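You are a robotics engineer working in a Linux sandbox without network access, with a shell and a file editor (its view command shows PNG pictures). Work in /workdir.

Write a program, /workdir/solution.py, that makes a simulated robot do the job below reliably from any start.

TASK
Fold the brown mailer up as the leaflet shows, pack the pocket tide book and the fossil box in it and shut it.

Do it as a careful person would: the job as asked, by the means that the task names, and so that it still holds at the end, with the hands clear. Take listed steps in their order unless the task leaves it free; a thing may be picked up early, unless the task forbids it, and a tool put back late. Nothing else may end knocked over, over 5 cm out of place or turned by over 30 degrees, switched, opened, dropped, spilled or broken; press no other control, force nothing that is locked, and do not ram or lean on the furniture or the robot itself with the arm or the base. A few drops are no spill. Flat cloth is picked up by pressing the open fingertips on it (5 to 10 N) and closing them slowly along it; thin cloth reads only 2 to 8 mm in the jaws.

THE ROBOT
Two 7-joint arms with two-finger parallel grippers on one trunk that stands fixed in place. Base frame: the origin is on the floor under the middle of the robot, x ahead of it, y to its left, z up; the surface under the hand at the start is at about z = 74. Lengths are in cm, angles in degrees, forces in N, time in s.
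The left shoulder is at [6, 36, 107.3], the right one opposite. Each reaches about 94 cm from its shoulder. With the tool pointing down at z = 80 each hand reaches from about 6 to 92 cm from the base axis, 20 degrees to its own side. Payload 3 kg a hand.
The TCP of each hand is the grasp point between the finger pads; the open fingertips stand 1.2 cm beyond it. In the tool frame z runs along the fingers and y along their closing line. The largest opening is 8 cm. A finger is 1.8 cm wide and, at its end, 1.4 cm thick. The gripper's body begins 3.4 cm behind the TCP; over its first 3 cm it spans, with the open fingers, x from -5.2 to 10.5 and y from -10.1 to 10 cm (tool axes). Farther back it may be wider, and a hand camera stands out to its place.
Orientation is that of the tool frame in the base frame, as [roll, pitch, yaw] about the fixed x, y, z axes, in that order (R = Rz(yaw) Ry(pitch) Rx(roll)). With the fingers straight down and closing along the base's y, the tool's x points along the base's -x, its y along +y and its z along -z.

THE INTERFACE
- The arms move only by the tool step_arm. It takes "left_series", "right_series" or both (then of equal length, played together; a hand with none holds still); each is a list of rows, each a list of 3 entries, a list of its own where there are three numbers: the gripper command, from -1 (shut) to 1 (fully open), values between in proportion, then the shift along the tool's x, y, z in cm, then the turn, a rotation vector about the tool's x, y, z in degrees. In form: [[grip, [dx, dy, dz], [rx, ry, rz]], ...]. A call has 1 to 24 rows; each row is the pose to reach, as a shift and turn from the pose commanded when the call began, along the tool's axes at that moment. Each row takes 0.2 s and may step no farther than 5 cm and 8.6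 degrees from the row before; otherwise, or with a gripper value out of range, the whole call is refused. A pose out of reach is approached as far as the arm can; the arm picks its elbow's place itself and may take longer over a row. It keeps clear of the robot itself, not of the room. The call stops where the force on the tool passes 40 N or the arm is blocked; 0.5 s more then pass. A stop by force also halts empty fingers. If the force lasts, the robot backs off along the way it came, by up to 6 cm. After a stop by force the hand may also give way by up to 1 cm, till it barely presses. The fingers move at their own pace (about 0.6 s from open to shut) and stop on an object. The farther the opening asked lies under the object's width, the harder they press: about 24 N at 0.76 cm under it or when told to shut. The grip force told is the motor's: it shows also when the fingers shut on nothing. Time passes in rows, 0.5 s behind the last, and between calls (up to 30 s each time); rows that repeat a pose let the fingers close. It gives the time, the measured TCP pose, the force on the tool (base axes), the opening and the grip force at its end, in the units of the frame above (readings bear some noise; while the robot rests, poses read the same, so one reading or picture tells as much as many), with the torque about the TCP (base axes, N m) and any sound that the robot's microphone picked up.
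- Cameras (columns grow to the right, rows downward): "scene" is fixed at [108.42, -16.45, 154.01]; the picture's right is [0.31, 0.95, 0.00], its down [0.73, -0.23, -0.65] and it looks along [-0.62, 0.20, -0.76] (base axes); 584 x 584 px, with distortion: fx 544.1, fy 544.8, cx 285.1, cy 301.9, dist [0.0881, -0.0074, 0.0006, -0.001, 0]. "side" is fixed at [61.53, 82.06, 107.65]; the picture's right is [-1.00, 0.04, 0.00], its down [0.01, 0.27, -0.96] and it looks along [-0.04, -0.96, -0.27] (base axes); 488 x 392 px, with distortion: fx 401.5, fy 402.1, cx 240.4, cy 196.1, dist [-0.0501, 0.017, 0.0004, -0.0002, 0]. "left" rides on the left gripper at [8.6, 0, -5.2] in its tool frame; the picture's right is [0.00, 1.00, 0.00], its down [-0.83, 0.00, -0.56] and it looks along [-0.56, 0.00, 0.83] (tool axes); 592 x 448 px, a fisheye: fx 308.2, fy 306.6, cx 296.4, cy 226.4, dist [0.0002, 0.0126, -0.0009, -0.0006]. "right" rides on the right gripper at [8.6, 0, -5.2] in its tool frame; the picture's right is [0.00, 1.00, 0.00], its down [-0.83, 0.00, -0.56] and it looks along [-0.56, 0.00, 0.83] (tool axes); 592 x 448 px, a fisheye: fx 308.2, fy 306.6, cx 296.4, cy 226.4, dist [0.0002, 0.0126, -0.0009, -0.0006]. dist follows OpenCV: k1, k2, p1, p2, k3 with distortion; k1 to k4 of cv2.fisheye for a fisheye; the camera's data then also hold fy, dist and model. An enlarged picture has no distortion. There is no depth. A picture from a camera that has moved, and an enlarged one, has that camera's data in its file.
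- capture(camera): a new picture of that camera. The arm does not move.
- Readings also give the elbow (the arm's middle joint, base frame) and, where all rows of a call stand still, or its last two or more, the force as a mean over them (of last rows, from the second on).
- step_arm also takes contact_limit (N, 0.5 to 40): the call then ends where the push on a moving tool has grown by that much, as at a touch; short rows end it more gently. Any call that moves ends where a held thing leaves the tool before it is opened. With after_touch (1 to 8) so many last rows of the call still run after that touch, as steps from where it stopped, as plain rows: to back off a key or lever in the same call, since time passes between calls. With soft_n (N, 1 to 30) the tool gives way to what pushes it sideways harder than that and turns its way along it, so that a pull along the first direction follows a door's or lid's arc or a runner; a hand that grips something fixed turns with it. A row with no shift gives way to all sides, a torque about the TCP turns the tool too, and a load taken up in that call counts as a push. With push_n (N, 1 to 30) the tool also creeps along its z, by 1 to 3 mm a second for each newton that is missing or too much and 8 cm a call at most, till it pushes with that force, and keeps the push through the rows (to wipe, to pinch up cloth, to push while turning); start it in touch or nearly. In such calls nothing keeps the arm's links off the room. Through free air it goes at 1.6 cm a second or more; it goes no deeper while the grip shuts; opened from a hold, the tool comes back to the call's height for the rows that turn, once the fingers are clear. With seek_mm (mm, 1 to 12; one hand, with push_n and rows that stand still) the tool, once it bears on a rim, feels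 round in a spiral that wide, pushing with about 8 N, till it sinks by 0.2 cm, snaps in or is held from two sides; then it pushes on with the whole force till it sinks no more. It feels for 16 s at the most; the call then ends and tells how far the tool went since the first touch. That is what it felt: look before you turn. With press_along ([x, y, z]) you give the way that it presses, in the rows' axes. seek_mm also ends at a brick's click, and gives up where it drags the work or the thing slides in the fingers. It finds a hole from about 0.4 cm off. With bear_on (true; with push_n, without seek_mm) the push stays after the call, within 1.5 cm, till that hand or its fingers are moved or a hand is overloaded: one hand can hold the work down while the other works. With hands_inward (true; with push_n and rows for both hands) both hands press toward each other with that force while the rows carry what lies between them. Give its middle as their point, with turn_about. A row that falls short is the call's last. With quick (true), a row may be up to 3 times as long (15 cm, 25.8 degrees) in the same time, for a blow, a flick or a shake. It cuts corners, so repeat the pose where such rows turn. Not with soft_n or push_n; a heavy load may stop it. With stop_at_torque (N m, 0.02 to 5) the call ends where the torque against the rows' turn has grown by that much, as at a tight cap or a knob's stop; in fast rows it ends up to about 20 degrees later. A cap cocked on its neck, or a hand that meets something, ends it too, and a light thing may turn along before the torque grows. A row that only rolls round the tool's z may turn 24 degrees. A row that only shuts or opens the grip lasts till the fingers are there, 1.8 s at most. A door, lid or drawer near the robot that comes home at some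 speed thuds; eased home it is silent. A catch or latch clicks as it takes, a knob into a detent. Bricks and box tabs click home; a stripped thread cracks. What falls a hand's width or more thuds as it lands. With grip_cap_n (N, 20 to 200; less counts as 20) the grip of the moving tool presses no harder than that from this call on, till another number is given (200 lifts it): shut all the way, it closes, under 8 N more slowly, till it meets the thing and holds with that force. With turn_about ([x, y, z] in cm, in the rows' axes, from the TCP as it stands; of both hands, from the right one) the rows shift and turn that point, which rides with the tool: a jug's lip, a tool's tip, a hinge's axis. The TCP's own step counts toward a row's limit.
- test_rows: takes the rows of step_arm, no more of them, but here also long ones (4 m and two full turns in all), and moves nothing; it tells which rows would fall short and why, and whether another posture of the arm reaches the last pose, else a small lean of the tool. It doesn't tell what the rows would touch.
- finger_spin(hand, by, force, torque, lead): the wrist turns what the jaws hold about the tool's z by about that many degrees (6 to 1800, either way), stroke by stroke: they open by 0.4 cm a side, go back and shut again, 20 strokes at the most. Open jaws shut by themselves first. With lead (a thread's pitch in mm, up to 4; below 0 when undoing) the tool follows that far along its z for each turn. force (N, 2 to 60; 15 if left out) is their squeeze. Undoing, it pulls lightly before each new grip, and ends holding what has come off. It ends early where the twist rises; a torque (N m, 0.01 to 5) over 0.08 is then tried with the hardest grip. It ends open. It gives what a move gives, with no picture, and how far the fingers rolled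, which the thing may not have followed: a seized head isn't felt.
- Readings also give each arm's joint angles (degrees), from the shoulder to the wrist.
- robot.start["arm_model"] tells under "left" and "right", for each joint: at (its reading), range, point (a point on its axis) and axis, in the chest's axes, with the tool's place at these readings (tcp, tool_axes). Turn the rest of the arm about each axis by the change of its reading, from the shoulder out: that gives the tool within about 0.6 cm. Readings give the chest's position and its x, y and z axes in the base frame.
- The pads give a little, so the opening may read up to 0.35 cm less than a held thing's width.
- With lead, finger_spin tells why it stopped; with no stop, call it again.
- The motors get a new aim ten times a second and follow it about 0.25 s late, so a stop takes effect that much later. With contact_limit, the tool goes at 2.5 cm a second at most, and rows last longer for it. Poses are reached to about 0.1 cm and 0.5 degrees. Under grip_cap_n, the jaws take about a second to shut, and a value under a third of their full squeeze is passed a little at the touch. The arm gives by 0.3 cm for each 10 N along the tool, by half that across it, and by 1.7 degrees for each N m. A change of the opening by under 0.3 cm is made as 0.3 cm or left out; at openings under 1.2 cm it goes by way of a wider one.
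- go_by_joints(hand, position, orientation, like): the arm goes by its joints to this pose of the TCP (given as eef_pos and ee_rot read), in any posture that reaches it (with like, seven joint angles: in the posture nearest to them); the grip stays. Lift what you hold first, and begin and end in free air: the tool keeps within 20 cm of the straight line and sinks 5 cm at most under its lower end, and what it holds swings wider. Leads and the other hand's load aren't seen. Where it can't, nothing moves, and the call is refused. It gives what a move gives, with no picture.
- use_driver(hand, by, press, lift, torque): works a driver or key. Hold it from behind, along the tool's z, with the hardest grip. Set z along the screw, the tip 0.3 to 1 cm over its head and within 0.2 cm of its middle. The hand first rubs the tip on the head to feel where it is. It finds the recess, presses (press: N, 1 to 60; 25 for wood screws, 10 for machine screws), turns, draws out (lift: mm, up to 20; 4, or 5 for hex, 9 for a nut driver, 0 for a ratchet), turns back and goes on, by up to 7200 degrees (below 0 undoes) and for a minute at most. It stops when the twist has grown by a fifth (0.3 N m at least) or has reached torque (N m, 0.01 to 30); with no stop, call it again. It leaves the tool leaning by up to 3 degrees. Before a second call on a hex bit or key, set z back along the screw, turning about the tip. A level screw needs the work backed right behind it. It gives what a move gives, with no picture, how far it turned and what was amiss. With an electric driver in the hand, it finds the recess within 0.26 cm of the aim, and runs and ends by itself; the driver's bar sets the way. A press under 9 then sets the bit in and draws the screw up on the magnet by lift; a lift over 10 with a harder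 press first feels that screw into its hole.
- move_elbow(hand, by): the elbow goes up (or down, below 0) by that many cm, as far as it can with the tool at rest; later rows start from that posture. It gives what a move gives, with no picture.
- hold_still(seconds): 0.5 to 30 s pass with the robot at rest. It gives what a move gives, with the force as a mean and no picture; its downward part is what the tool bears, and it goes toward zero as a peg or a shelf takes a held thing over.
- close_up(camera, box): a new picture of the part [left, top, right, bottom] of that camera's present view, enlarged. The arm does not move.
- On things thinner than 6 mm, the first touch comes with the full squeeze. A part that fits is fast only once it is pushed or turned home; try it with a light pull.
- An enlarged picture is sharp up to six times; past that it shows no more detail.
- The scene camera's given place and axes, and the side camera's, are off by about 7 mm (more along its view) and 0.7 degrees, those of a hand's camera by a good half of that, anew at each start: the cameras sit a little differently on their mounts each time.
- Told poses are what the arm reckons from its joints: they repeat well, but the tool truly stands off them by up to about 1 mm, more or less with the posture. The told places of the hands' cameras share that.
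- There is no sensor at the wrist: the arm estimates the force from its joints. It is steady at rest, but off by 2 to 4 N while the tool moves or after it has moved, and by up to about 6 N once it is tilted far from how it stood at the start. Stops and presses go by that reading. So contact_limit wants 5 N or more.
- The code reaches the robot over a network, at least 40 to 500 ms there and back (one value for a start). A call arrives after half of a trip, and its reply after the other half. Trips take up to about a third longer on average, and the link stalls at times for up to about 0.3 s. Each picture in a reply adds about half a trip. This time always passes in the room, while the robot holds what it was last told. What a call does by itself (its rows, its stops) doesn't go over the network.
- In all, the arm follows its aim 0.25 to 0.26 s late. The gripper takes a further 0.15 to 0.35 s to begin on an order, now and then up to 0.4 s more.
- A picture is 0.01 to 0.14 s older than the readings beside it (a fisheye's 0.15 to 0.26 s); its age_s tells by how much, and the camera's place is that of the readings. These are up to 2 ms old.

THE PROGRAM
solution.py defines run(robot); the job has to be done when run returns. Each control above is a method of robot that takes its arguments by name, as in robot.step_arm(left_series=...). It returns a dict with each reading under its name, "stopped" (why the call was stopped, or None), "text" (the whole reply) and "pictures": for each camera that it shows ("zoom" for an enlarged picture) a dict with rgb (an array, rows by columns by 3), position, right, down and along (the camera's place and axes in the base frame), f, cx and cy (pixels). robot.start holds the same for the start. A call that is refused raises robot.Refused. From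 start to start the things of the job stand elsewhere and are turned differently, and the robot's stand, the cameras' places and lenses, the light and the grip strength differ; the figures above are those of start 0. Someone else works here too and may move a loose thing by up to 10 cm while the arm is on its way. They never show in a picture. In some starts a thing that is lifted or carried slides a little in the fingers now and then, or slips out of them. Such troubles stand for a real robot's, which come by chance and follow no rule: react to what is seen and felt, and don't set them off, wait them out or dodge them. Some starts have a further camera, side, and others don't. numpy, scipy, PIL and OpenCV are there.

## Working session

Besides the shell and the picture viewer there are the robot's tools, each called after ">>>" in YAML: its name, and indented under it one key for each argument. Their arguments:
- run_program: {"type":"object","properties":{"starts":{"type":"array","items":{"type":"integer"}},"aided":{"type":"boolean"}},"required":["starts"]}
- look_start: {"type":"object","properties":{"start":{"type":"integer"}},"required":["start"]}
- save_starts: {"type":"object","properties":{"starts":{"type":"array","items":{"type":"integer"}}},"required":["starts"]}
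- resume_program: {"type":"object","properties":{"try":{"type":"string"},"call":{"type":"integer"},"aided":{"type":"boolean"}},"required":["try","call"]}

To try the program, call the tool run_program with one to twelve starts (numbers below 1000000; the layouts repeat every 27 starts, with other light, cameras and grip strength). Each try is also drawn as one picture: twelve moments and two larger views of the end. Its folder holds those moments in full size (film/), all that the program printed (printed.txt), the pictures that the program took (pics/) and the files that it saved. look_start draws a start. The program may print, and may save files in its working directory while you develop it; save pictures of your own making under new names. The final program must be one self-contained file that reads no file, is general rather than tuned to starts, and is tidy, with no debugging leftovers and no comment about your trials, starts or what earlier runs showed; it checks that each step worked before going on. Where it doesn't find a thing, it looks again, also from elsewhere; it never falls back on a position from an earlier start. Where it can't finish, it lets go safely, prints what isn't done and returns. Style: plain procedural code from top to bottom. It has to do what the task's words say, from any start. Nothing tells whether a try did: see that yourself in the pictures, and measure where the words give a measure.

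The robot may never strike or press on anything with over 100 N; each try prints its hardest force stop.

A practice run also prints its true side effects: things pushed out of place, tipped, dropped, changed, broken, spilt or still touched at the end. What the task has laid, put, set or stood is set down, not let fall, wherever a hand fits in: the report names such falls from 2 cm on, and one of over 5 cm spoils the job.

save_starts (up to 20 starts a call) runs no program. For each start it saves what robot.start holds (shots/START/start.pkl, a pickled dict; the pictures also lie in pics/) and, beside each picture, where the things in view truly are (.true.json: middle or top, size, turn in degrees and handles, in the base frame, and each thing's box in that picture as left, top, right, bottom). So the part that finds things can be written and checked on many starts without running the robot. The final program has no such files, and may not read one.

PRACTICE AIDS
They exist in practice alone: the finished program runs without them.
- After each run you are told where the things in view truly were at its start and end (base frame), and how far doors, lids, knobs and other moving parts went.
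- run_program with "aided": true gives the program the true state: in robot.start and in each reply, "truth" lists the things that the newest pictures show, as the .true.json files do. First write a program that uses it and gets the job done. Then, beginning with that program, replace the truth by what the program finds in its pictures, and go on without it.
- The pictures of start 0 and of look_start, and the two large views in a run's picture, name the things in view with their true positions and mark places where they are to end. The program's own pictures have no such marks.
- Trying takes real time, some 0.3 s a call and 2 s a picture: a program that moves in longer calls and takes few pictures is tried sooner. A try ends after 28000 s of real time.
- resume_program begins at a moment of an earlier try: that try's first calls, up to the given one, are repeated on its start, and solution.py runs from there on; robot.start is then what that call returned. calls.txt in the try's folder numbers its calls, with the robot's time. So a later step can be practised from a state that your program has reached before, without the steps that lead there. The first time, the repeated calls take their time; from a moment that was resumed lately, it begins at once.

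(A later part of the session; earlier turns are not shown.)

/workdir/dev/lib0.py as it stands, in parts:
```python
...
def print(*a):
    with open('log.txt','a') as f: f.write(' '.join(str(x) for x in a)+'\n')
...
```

View /workdir/tmp/m.png

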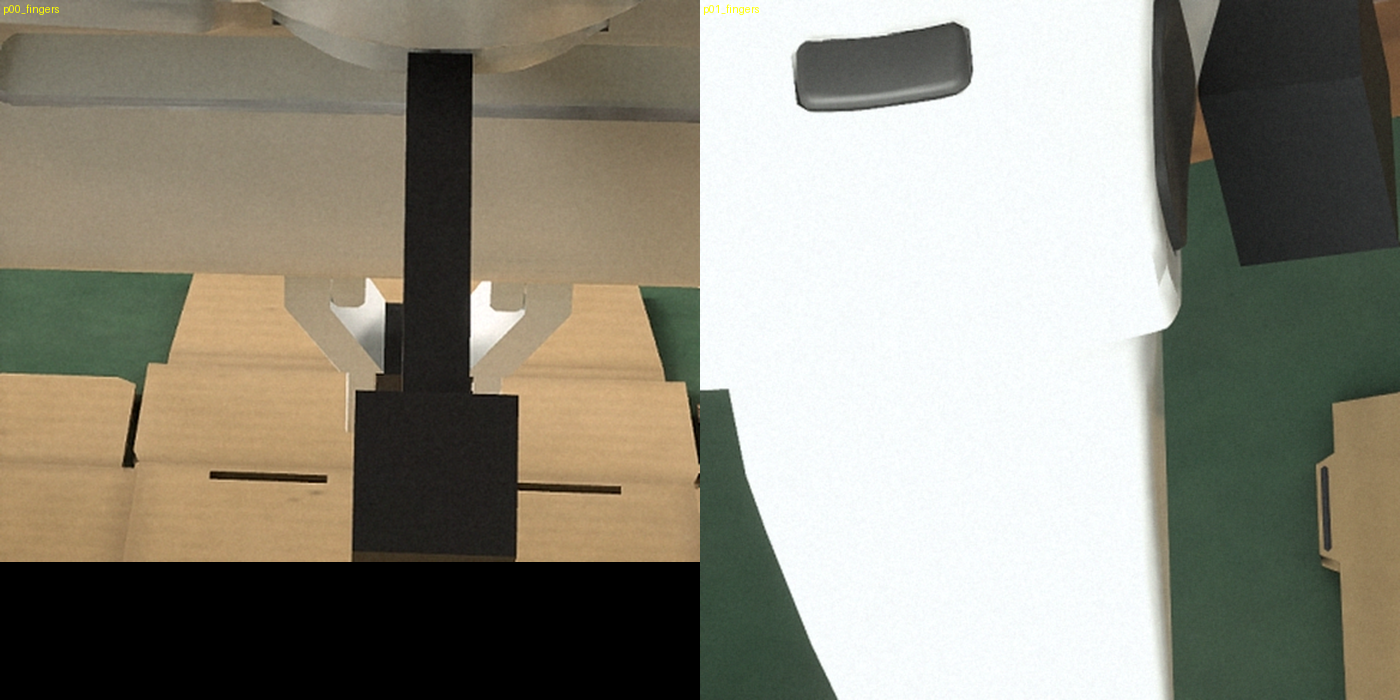

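```bash
cd /workdir && ls && cat dev/lib0.py && cat dev/e14.py && cat mk.sh pr.sh mont.py
```

```text
__pycache__
dev
mk.sh
mont.py
pics
pr.sh
runs
shots
solution.py
start0
tmp
import numpy as np, cv2, json, pickle, time
from PIL import Image
from scipy.spatial.transform import Rotation as Rot, Slerp
np.set_printoptions(precision=2, suppress=True, linewidth=160)
HANDS=('left','right')
class S: pass
S.cmd={}; S.grip={}; S.last=None; S.truth={}
def pose_of(r,h):
    return np.array(r[h+'_eef_pos'],float), Rot.from_euler('xyz',r[h+'_ee_rot'],degrees=True).as_matrix()
def note(r):
    S.last=r
    for t in r.get('truth') or []:
        S.truth[t['name']]=t
    return r
def init(robot):
    S.robot=robot; note(robot.start)
    for h in HANDS:
        S.cmd[h]=pose_of(robot.start,h); S.grip[h]=float(np.clip(robot.start[h+'_finger_gap']/4-1,-1,1))
def save(r,cam,name):
    p=r['pictures'][cam]
    Image.fromarray(p['rgb']).save(name+'.png')
    pickle.dump(p,open(name+'.pkl','wb'))
def interp(a,b,step=4.5,turn=8.0):
    (p0,R0),(p1,R1)=a,b
    rv=Rot.from_matrix(R0.T@R1).as_rotvec()
    n=max(1,int(np.ceil(max(np.linalg.norm(p1-p0)/step,np.degrees(np.linalg.norm(rv))/turn))))
    return n,(lambda t:(p0+(p1-p0)*t,R0@Rot.from_rotvec(rv*t).as_matrix()))
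def play(paths,**kw):
    """paths: hand -> list of (pos,R,grip)"""
    n=max(len(v) for v in paths.values())
    paths={h:list(v)+[v[-1]]*(n-len(v)) for h,v in paths.items()}
    k=int(np.ceil(n/24)); m=int(np.ceil(n/k))
    for i in range(0,n,m):
        a={}
        for h,v in paths.items():
            p0,R0=S.cmd[h]
            a[h+'_series']=[[float(g),(R0.T@(p-p0)).tolist(),Rot.from_matrix(R0.T@R).as_rotvec(degrees=True).tolist()] for p,R,g in v[i:i+m]]
        r=note(S.robot.step_arm(**a,**kw))
        for h,v in paths.items():
            p,R,g=v[i:i+m][-1]; S.cmd[h]=(p,R); S.grip[h]=g
            if r['stopped'] or h+' hand out of reach' in r['text']: S.cmd[h]=pose_of(r,h)
        extra=[l for l in r['text'].split('\n') if not l.startswith(('left_','right_','clock','chest','left joints','right joints','stops so far'))]
        if extra: print('  !!',*extra)
        if r['stopped']: break
    return r
def go(goals,step=4.5,turn=8.0,hold=0,**kw):
    """goals: hand -> (pos,R[,grip])"""
    fs={h:interp(S.cmd[h],(np.array(g[0],float),g[1]),step,turn) for h,g in goals.items()}
    n=max(f[0] for f in fs.values())
    return play({h:[fs[h][1](min(1,(i+1)/n))+((goals[h][2] if len(goals[h])>2 else S.grip[h]),) for i in range(n+hold)] for h in goals},**kw)
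def Rz(a): return Rot.from_euler('z',a,degrees=True).as_matrix()
def Rx(a): return Rot.from_euler('x',a,degrees=True).as_matrix()
def Ry(a): return Rot.from_euler('y',a,degrees=True).as_matrix()
DOWN=np.diag([-1.,1,-1])
SHORT={'left':'L','right':'R','front':'f','back':'b'}
def sname(n):
    return ''.join(SHORT.get(w,w) for w in n.replace('brown mailer ','').replace(' wall','').split())
def setframe():
    t=S.truth['brown mailer']; S.M=Rz(t['yaw']); S.C=np.array([t['centre'][0],t['centre'][1],74.0])
def W(u,v,z): return S.C+S.M@np.array([u,v,z],float)
def loc(p): return S.M.T@(np.asarray(p,float)-S.C)
def ori(z,x):
    z=np.array(z,float); z/=np.linalg.norm(z); x=np.array(x,float); x=x-z*(x@z); x/=np.linalg.norm(x)
    return S.M@np.stack([x,np.cross(z,x),z],1)
def at(p,R,off=(0,0,1.2),g=None):
    q=W(*p)-R@np.array(off,float)
    return (q,R) if g is None else (q,R,g)
def sd(a): return np.sin(np.radians(a))
def cd(a): return np.cos(np.radians(a))
def rep(tag,hands='lr'):
    r=S.last
    s=f'{tag}:'
    for h in HANDS:
        if h[0] not in hands: continue
        if h+'_eef_pos' in r:
            p,R=pose_of(r,h)
            s+=f' | {h[0]} err{S.M.T@(p-S.cmd[h][0])} F{(S.M.T@np.array(r[h+"_wrist_force"])).round(1)} g{r[h+"_finger_gap"]}'
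    print(s)
S.npic=0
def look(tag,cam='scene',half=None,centre=(0,3,3)):
    keep=S.last
    if half:
        p=S.robot.start['pictures'][cam] if cam in S.robot.start['pictures'] else S.robot.capture(camera=cam)['pictures'][cam]
        d=W(*centre)-p['position']; z=d@p['along']; x=p['f']*(d@p['right'])/z+p['cx']; y=p['f']*(d@p['down'])/z+p['cy']; k=p['f']*half/z
        H,Wd=p['rgb'].shape[:2]
        r=S.robot.close_up(camera=cam,box=[int(max(0,x-k)),int(max(0,y-k)),int(min(Wd,x+k)),int(min(H,y+k))]); key='zoom'
    else:
        r=S.robot.capture(camera=cam); key=cam
    note(r); S.last=keep
    save(r,key,f'p{S.npic:02d}_{tag}'); S.npic+=1
    tr=r.get('truth') or []
    s=' '.join(f"{sname(t['name'])}={t['now']:.0f}" for t in sorted(tr,key=lambda t:t['name']) if 'now' in t and abs(t['now'])>0.45)
    m=[t for t in tr if t['name']=='brown mailer']
    if m: s=f"M{loc(m[0]['centre'])} y{m[0]['yaw']} t{m[0]['tilt']} "+s
    print(f'  [{S.npic-1} {tag}]',s)
    return r
_log=[]
def print(*a):
    with open('log.txt','a') as f: f.write(' '.join(str(x) for x in a)+'\n')
def arc(h,R,o,pts,g,**kw):
    return play({h:[at(p,R,o,g) for p in pts]},**kw)
def zoom(tag,cam,box):
    keep=S.last; q=note(S.robot.close_up(camera=cam,box=box)); S.last=keep; save(q,'zoom',f'p{S.npic:02d}_{tag}'); S.npic+=1
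    print(f'  [{S.npic-1} {tag}]',' '.join(f"{sname(t['name'])}={t['now']}" for t in q['truth'] if 'now' in t and abs(t['now'])>0.2))
def G(w): return float(np.clip(w/4-1,-1,1))
def hold(h,uv,R,g=1,press=0.7,off=(0,0,1.2)):
    go({h:at((*uv,3),R,off,g)},hold=1); go({h:at((*uv,0.6),R,off)},step=1,hold=1); go({h:at((*uv,0.26-press),R,off)},step=0.1,hold=1); rep('hold',h[0])
def edge_lift(h,edge,out,xdir,r,amax,pre=0.4,tilt=4,w=8,watch=None,step=2):
    out=np.array([*out,0.]); e=np.array([*edge,0.]); Z=np.array([0,0,1.])
    R=ori(-out*sd(tilt)-Z*cd(tilt),xdir); s=np.sign((S.M.T@R)[:,1]@out); o=(0,s*w/2,1.2); g=G(w); z0=1.4*sd(tilt)
    go({h:at(e+out*0.8+Z*3,R,o,g)},hold=1); go({h:at(e+out*0.8+Z*(z0+0.3),R,o,g)},step=1,hold=1)
    go({h:at(e+out*0.8+Z*z0,R,o,g)},step=0.1)
    go({h:at(e-out*pre+Z*z0,R,o,g)},step=0.12,hold=1); rep('touch',h[0])
    c=e-out*r+Z*0.13; a0=np.degrees(np.arcsin((z0-0.13)/r))
    P=lambda a,rr: at(c+(out*cd(a)+Z*sd(a))*rr,R,o,g)
    rows=[P(a,r-pre) for a in np.arange(step,amax+0.1,step)]
    k=8 if watch else 24
    for i in range(0,len(rows),k):
        play({h:rows[i:i+k]}); rep(f'lift{(i+k)*step}',h[0])
        if watch: watch(i)
    play({h:[P(amax,r-pre+d) for d in (0.2,0.4,0.7,1,1.5)]})
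def test(h,poses):
    p0,R0=S.cmd[h]
    rows=[[float(q[2]) if len(q)>2 else S.grip[h],(R0.T@(q[0]-p0)).tolist(),Rot.from_matrix(R0.T@q[1]).as_rotvec(degrees=True).tolist()] for q in poses]
    return S.robot.test_rows(**{h+'_series':rows})
ZZ=np.array([0,0,1.])
def ang(name): return S.truth['brown mailer '+name]['now']
class Fold:
    """pad of the outer finger against a flap's edge; hinge point c, direction out, radius r"""
    def __init__(s,h,c,out,xdir,r,w=4):
        s.h=h; s.c=np.array([c[0],c[1],0.13]); s.out=np.array([out[0],out[1],0.]); s.x=xdir; s.r=r; s.w=w
    def P(s,a,t,depth,pre=0.,lift=0.):
        e=s.out*cd(a)+ZZ*sd(a); m=-s.out*sd(a)+ZZ*cd(a); up=s.out*sd(t)+ZZ*cd(t)
        R=ori(-up,s.x); sg=np.sign((S.M.T@R)[:,1]@s.out)
        E=s.c+e*(s.r-pre)-0.13*m
        Q=E-depth*(up if 90-t>a else e)+ZZ*lift
        return at(Q,R,(0,sg*s.w/2,1.2),G(s.w))
def stuck(F,amax,pre=0.55,t0=3.5,z0=0.08,a0=0,step=3):
    h=F.h
    go({h:F.P(a0,t0,0,-0.8,3)},hold=1); go({h:F.P(a0,t0,0,-0.8,0.4)},step=1,hold=1); go({h:F.P(a0,t0,0,-0.8,z0)},step=0.1)
    go({h:F.P(a0,t0,0,pre,z0)},step=0.12,hold=1); rep('touch',h[0])
    def P(a,pre):
        p,R,g=F.P(a,t0,0,pre); return (p+S.M@(-F.out*sd(a)+ZZ*cd(a))*z0,R,g)
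    play({h:[P(a,pre) for a in list(np.linspace(a0,amax,int((amax-a0)/step)+1)[1:])+[amax]]}); rep(f'a{amax}',h[0])
    return P
SG={'left':-1,'right':1}
def side(h,t,fwd=0):
    """closing line along v, camera outward, leaning outward by t and toward +v by fwd"""
    s=SG[h]; return S.M@Rx(-fwd)@S.M.T@ori((-s*sd(t),0,-cd(t)),(s,0,0))
def across(t=0,fwd=0):
    """closing line along u, camera to the front, leaning toward +u by t and toward +v by fwd"""
    return S.M@Ry(t)@S.M.T@ori((0,-sd(fwd),-cd(fwd)),(0,-1,0))
def Qp(c,out,a,rad,nrm):
    out=np.array([*out,0.]); return np.array([*c,0.13])+(out*cd(a)+ZZ*sd(a))*rad+(-out*sd(a)+ZZ*cd(a))*nrm
def overfold(r,top,pre=0.45,z0=0.1,step=4):
    out=[]
    for a in np.linspace(0,top,int(top/step)+1):
        rad=r-np.interp(a,[0,15,95,120,150],[pre*0.6,pre,pre,0.3,1.0]); nrm=np.interp(a,[95,125],[z0-0.13,-0.13])
        out.append((a,rad,nrm))
    return out
def up(h,dz=8):
    p,R=S.cmd[h]; return (p+[0,0,dz],R)
def angs(*names): return ' '.join(f"{sname(n)}={ang(n):.0f}" for n in names)
def crease(jobs,r,top,watch,pre=0.45,z0=0.1,dwell=0):
    """jobs: hand -> (hinge point, out, R(a), contact offset, grip)"""
    def P(h,a,rad,nrm,dz=0):
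        c,out,Rf,o,g=jobs[h]; return at(Qp(c,out,a,rad,nrm)+ZZ*dz,Rf(a),o,g)
    n0=z0-0.13
    go({h:P(h,0,r+0.8,n0,3) for h in jobs},hold=1); go({h:P(h,0,r+0.8,n0,0.35) for h in jobs},step=1,hold=1)
    go({h:P(h,0,r+0.8,n0) for h in jobs},step=0.1); go({h:P(h,0,r-pre*0.6,n0) for h in jobs},step=0.12,hold=1); rep('touch')
    pl=overfold(r,top,pre,z0)[1:]
    k=int(np.ceil(len(pl)/4))
    for i in range(0,len(pl),k):
        q=play({h:[P(h,*x) for x in pl[i:i+k]+pl[i:i+k][-1:]] for h in jobs}); rep(f'a{pl[i:i+k][-1][0]:.0f}'); watch()
        if q['stopped']: break
    for i in range(int(dwell/30)): S.robot.hold_still(seconds=30)
    play({h:[P(h,a,r-1,-0.13) for a in np.arange(top-8,top-95,-8)]+[P(h,top-95,r+d,-1.0) for d in (0,1.5,3)] for h in jobs})
def meas(h,o):
    p,R=pose_of(S.last,h); return loc(p+R@np.array(o,float))
def lag(h): return S.M.T@(pose_of(S.last,h)[0]-S.cmd[h][0])
def padoff(R,out,w):
    L=S.M.T@R; x=0.9*np.sign(-L[2,0]) if abs(L[2,0])>0.05 else 0
    return (x,np.sign(L[:2,1]@np.array(out))*w/2,1.2)
def pry(h,c,out,r,R,top,w=5,pre=0.5,watch=None):
    o=padoff(R,out,w); g=G(w); O=np.array([*out,0.]); z0=0.09
    P=lambda p: at(p,R,o,g)
    p=np.array([*c,0.])+O*(r+0.7)
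    go({h:P(p+ZZ*3)}); go({h:P(p+ZZ*0.45)},step=1.3,hold=1); go({h:P(p+ZZ*(z0-0.2))},step=0.09,hold=1)
    z=meas(h,o)[2]; rep(f'desk z={z:.2f}',h[0])
    go({h:P(p+ZZ*(z-0.02))},step=0.2); go({h:P(p-O*1.05+ZZ*(z-0.02))},step=0.14,hold=1)
    e=meas(h,o); rep(f'edge {e}',h[0]); far=(e-np.array([*c,0.]))@O
    cc=np.array(c)+np.array(out)*(far+0.1-r)
    Q=lambda a,pr: P(Qp(cc,out,a,r-0.1-pr,z-0.13))
    play({h:[Q(0,pre)]+[Q(a,pre) for a in np.linspace(0,top,int(top/3)+1)[1:]]+[Q(top,pre)]})
    l=lag(h); bear=l@(O*cd(top)+ZZ*sd(top)); rep(f'pried bear={bear:.2f}')
    if watch: watch()
    play({h:[Q(top,x) for x in (0.25,0,-0.6,-1.2)]})
    return bear>0.2
def touchpt(c,out,r,a,R,depth):
    O=np.array([*out,0.]); u=-(S.M.T@R)[:,2]; t=np.degrees(np.arctan2(u@O,u[2])); upv=O*sd(t)+ZZ*cd(t)
    E=Qp(c,out,a,r,-0.13)
    return E-depth*(upv if 90-t>a else O*cd(a)+ZZ*sd(a))
def run(robot):
    init(robot); setframe(); h='right'
    w=lambda: look('w','right')
    go({'right':at((8,-11,10),side('right',20),g=G(5))})
    hold('left',(-5,8),side('left',22),off=(0.9,0,1.2),press=0.7)
    R=side(h,18,-3.5); c=(4,-5.65); out=(0,-1); r=5.7
    pry(h,c,out,r,R,50,pre=0.4,watch=w); w()
    a0=ang('front wall')
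    if a0<10: return
    R=side(h,18,-15); o=padoff(R,out,2); g=G(2)
    C=lambda a,d=(0,0,0): at(touchpt(c,out,r,a,R,1.0)+d,R,o,g)
    go({h:C(a0,(0,-1.5,2))}); go({h:C(a0,(0,-1.5,0))},step=1); go({h:C(a0)},step=0.4)
    def sweep(a,b):
        play({h:[C(x) for x in np.linspace(a,b,int(abs(b-a)/5)+2)[1:]]+[C(b)]*3}); rep(f'a{b}','r'); w()
    seq=[a0,45,70,90,120,150,168,150,130,110,90,70,90,110,130,150,168,70]
    for a,b in zip(seq,seq[1:]): sweep(a,b)
    a0=ang('front wall')
    go({h:up(h,6)}); R=side(h,18,0); go({h:at((4,-1,9),R,g=-1)}); o=(0.9,1.4,1.2)
    B=lambda a: at(Qp(c,out,a,4.5 if a>=90 else 4.7,0.13),R,o,-1)
    go({h:B(115)},step=1.5)
    for b in (75,60,40):
        play({h:[B(x) for x in np.arange(110,b-1,-5)]+[B(b)]*3}); rep(f'back{b}','r'); w()
        play({h:[B(x) for x in np.arange(b,116,5)]}); w()
#!/bin/bash
cd /workdir; cat "${@/#/dev/}" > solution.py; python3 -m py_compile solution.py
#!/bin/bash
cd /workdir; d=$(ls -d runs/* | sort -t/ -k2 -n | tail -1); echo $d; cat $d/log.txt | cut -c1-${1:-330}
import sys,glob,os
from PIL import Image, ImageDraw
d=sorted(glob.glob('/workdir/runs/*'),key=lambda p:int(os.path.basename(p).split('_')[0]))
a=sys.argv[1:]
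run=d[-1]
if a and a[0].startswith('r='):
    k=a.pop(0)[2:]; run=[p for p in d if os.path.basename(p).startswith(k)][-1]
sz=400
if a and a[0].startswith('s='): sz=int(a.pop(0)[2:])
fs=sorted(glob.glob(run+'/p[0-9]*.png'))
if a: fs=[f for f in fs if int(os.path.basename(f)[1:].split('_')[0]) in [int(x) for x in a]]
n=len(fs); c=min(n,max(1,1600//sz)); 
if n==4 and c==3: c=2
r=(n+c-1)//c
W=Image.new('RGB',(c*sz,r*sz))
for i,f in enumerate(fs):
    im=Image.open(f); k=sz/max(im.size); im=im.resize((int(im.width*k),int(im.height*k)),Image.LANCZOS)
    ImageDraw.Draw(im).text((3,3),os.path.basename(f)[:-4],fill=(255,255,0)); W.paste(im,((i%c)*sz,(i//c)*sz))
W.save('/workdir/tmp/m.png')
```

View /workdir/start0/pics/000_scene.png

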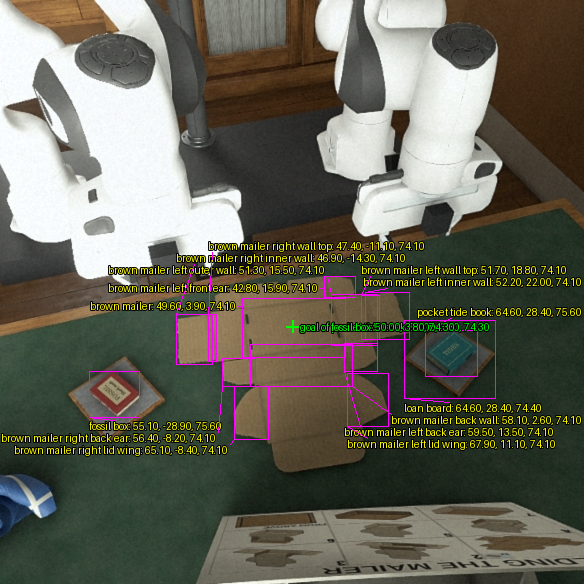

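```bash
cd /workdir && ls runs tmp dev && ls runs/001* runs/002* | head -60 && python3 - <<'E'
import json
d=json.load(open('shots/0/pics/000_scene.true.json')) if __import__('os').path.exists('shots/0/pics/000_scene.true.json') else None
print(json.dumps(d)[:5000])
E
```

```text
dev:
cam.py
e1.py
e10.py
e11.py
e12.py
e13.py
e14.py
e2.py
e3.py
e4.py
e5.py
e6.py
e7.py
e8.py
e9.py
lib0.py

runs:
002_start4
003_start0
004_start0
005_start0
006_start0
007_start0
008_start0
009_start0
010_start0
011_start0
012_start0
013_start0
014_start0
015_start0
016_start0
017_start0
018_start0
019_start0
020_start0
021_start0
022_start0

tmp:
m.png
mos.npy
mos.py
tab.py
runs/002_start4:
calls.txt
film
film.png
leaf0.png
leaf1.png
leaf2.png
leaf3.png
leaf4.png
pics
printed.txt
solution.py
{"time_s": 0.0, "things": [{"name": "brown mailer", "centre": [49.6, 3.9, 74.1], "size": [17.6, 11.3, 0.3], "yaw": -98.0, "tilt": 0, "foot_top_z": [74.0, 74.3], "box": [242, 298, 345, 357]}, {"name": "pocket tide book", "centre": [64.6, 28.4, 75.6], "size": [7.6, 5.2, 1.7], "yaw": 113.0, "tilt": 0, "foot_top_z": [74.8, 76.5], "box": [425, 330, 477, 376]}, {"name": "brown mailer inside", "top": [50.0, 3.8, 74.3], "size": [13.2, 8.6], "yaw": -98.0}, {"name": "fossil box", "centre": [55.1, -28.9, 75.6], "size": [6.6, 4.8, 1.7], "yaw": -147.0, "tilt": 0, "foot_top_z": [74.8, 76.5], "box": [89, 371, 139, 417]}, {"name": "brown mailer left inner wall", "centre": [52.2, 22.0, 74.1], "handles": [[52.5, 24.1, 74.1]], "moves": "turns", "axis": [0.99, -0.14, 0.0], "pivot": [51.8, 19.1, 74.1], "now": 0.0, "shut_open": [90.0, 0.0], "box": [365, 292, 409, 339]}, {"name": "brown mailer left wall top", "centre": [51.7, 18.8, 74.1], "moves": "turns", "axis": [0.99, -0.14, 0.0], "pivot": [51.7, 18.4, 74.1], "now": 0.0, "shut_open":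 [90.0, 0.0], "box": [361, 295, 379, 339]}, {"name": "brown mailer left outer wall", "centre": [51.3, 15.5, 74.1], "moves": "turns", "axis": [0.99, -0.14, 0.0], "pivot": [50.8, 12.6, 74.1], "now": -0.0, "shut_open": [90.0, 0.0], "box": [331, 294, 377, 345]}, {"name": "brown mailer left back ear", "centre": [59.5, 13.5, 74.1], "handles": [[59.4, 15.5, 74.1]], "moves": "turns", "axis": [0.99, -0.14, 0.0], "pivot": [59.4, 11.0, 74.1], "now": 0.0, "shut_open": [90.0, 0.0], "box": [344, 343, 377, 371]}, {"name": "loan board", "centre": [64.6, 28.4, 74.4], "size": [11.0, 12.0, 0.8], "yaw": 29.0, "tilt": 0, "foot_top_z": [74.0, 74.8], "box": [404, 320, 495, 398]}, {"name": "brown mailer left front ear", "centre": [42.8, 15.9, 74.1], "handles": [[43.4, 17.8, 74.1]], "moves": "turns", "axis": [0.99, -0.14, 0.0], "pivot": [42.2, 13.5, 74.1], "now": -0.0, "shut_open": [90.0, 0.0], "box": [324, 276, 355, 297]}, {"name": "brown mailer left lid wing", "centre": [67.9, 11.1, 74.1], "handles": [[69.4, 13.0, 74.1]], "moves": "turns", "axis": [0.99, -0.14, 0.0], "pivot": [67.4, 9.0, 74.1], "now": 0.0, "shut_open": [90.0, 0.0], "box": [347, 373, 388, 426]}, {"name": "brown mailer right back ear", "centre": [56.4, -8.2, 74.1], "handles": [[55.7, -10.1, 74.1]], "moves": "turns", "axis": [-0.99, 0.14, 0.0], "pivot": [56.9, -5.8, 74.1], "now": 0.0, "shut_open": [90.0, 0.0], "box": [222, 358, 255, 386]}, {"name": "brown mailer back wall", "centre": [58.1, 2.6, 74.1], "moves": "turns", "axis": [-0.14, -0.99, 0.0], "pivot": [55.2, 3.0, 74.1], "now": -0.0, "shut_open": [90.0, 0.0], "box": [250, 344, 352, 386]}, {"name": "brown mailer right lid wing", "centre": [65.1, -8.4, 74.1], "handles": [[65.9, -10.6, 74.1]], "moves": "turns", "axis": [-0.99, 0.14, 0.0], "pivot": [65.2, -6.2, 74.1], "now": 0.0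, "shut_open": [90.0, 0.0], "box": [234, 386, 268, 439]}, {"name": "brown mailer right inner wall", "centre": [46.9, -14.3, 74.1], "handles": [[46.6, -16.4, 74.1]], "moves": "turns", "axis": [-0.99, 0.14, 0.0], "pivot": [47.3, -11.4, 74.1], "now": 0.0, "shut_open": [90.0, 0.0], "box": [176, 314, 212, 364]}, {"name": "brown mailer right wall top", "centre": [47.4, -11.1, 74.1], "moves": "turns", "axis": [-0.99, 0.14, 0.0], "pivot": [47.4, -10.7, 74.1], "now": 0.0, "shut_open": [90.0, 0.0], "box": [208, 314, 216, 361]}]}ls: cannot access 'runs/001*': No such file or directory
```

View /workdir/runs/002_start4/leaf0.png

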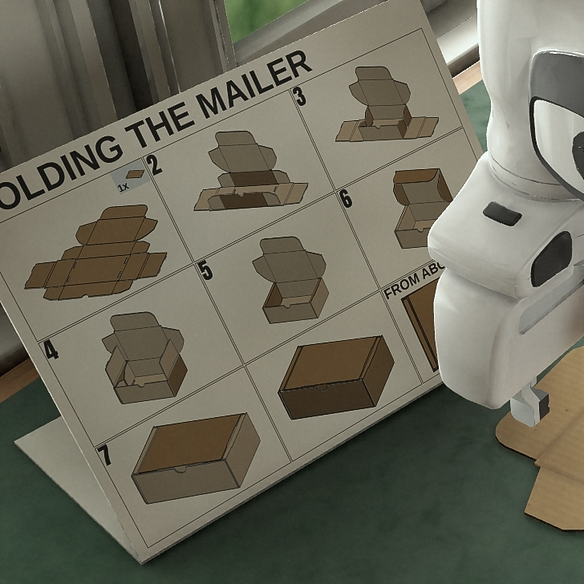

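View /workdir/runs/002_start4/leaf1.png

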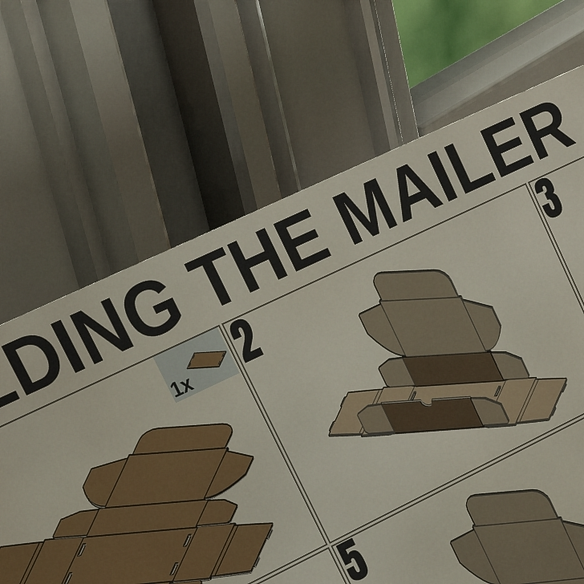

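View /workdir/runs/002_start4/leaf4.png

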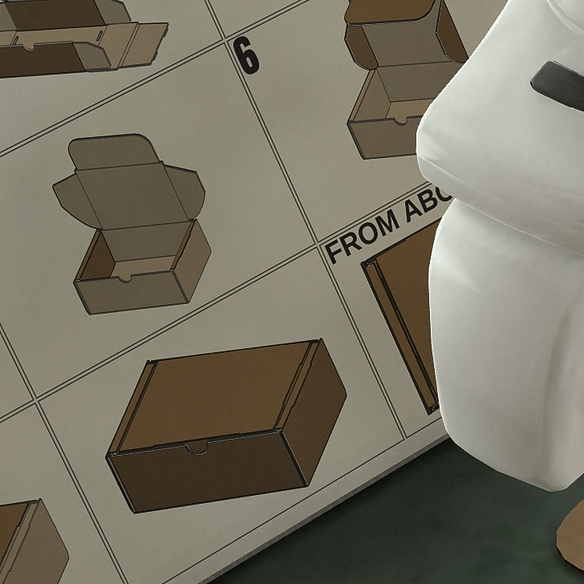

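```bash
cd /workdir && python3 -c "
import mujoco; print(mujoco.__version__)
" ; for g in osmesa egl; do MUJOCO_GL=$g python3 -c "
import mujoco
m=mujoco.MjModel.from_xml_string('<mujoco><worldbody><geom size=\"1\"/></worldbody></mujoco>')
r=mujoco.Renderer(m); print('ok')" 2>&1 | tail -1; done; cat dev/cam.py; which gcc g++ cc; python3 -c "import numba" 2>&1 | tail -1; python3 - <<'E'
import pickle
s=pickle.load(open('/workdir/shots/0/start.pkl','rb'))
print(s.keys()); print(s['arm_model']['right'])
E
```

```text
3.10.0
AttributeError: 'NoneType' object has no attribute 'glGetError'
AttributeError: 'NoneType' object has no attribute 'eglQueryString'
import numpy as np, cv2, pickle
def project(pic, P):
    P=np.asarray(P,float); d=P-np.asarray(pic['position'])
    x,y,z=d@np.asarray(pic['right']),d@np.asarray(pic['down']),d@np.asarray(pic['along'])
    k=pic.get('dist'); fy=pic.get('fy',pic['f'])
    if pic.get('model')=='fisheye':
        r=np.hypot(x,y)+1e-9; t=np.arctan2(r,z)
        s=t*(1+k[0]*t**2+k[1]*t**4+k[2]*t**6+k[3]*t**8)/r; a,b=x*s,y*s
    else:
        z=np.maximum(z,1e-3); a,b=x/z,y/z
        if k is not None:
            r2=a*a+b*b; s=1+k[0]*r2+k[1]*r2**2+k[4]*r2**3
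            a,b=a*s+2*k[2]*a*b+k[3]*(r2+2*a*a), b*s+k[2]*(r2+2*b*b)+2*k[3]*a*b
    return np.stack([pic['f']*a+pic['cx'],fy*b+pic['cy']],-1)
ModuleNotFoundError: No module named 'numba'
dict_keys(['stopped', 'text', 'clock', 'left_eef_pos', 'left_ee_rot', 'left_wrist_force', 'left_moment', 'left_finger_gap', 'left_grasp_force', 'left_joint angles', 'left_elbow', 'right_eef_pos', 'right_ee_rot', 'right_wrist_force', 'right_moment', 'right_finger_gap', 'right_grasp_force', 'right_joint angles', 'right_elbow', 'chest position', 'chest axes', 'pictures', 'arm_model'])
{'at': [16.02, 3.43, 4.97, 120.22, -0.37, 56.41, 21.12], 'range': [[-164.0, 164.0], [-99.0, 99.0], [-164.0, 164.0], [6.0, 174.0], [-164.0, 164.0], [-33.0, 179.0], [-209.0, 119.0]], 'point': [[6.0, -36.0, 0.0], [6.0, -36.0, 0.0], [7.82, -35.48, 31.54], [15.51, -32.53, 31.05], [49.6, -19.37, 16.65], [49.6, -19.37, 16.65], [57.79, -16.2, 5.94]], 'axis': [[0.0, 0.0, 1.0], [-0.276, 0.9612, 0.0], [0.0576, 0.0165, 0.9982], [-0.3581, 0.9337, 0.0052], [0.7763, 0.3008, -0.554], [-0.3614, 0.9324, -0.0002], [-0.0008, -0.0005, -1.0]], 'slides': [False, False, False, False, False, False, False], 'tcp': [57.78, -16.2, -4.06], 'tool_axes': [[-1.0, -0.0011, 0.0008], [-0.0011, 1.0, -0.0005], [-0.0008, -0.0005, -1.0]]}which: no gcc in (/usr/local/sbin:/usr/local/bin:/usr/sbin:/usr/bin:/sbin:/bin)
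which: no g++ in (/usr/local/sbin:/usr/local/bin:/usr/sbin:/usr/bin:/sbin:/bin)
which: no cc in (/usr/local/sbin:/usr/local/bin:/usr/sbin:/usr/bin:/sbin:/bin)
```

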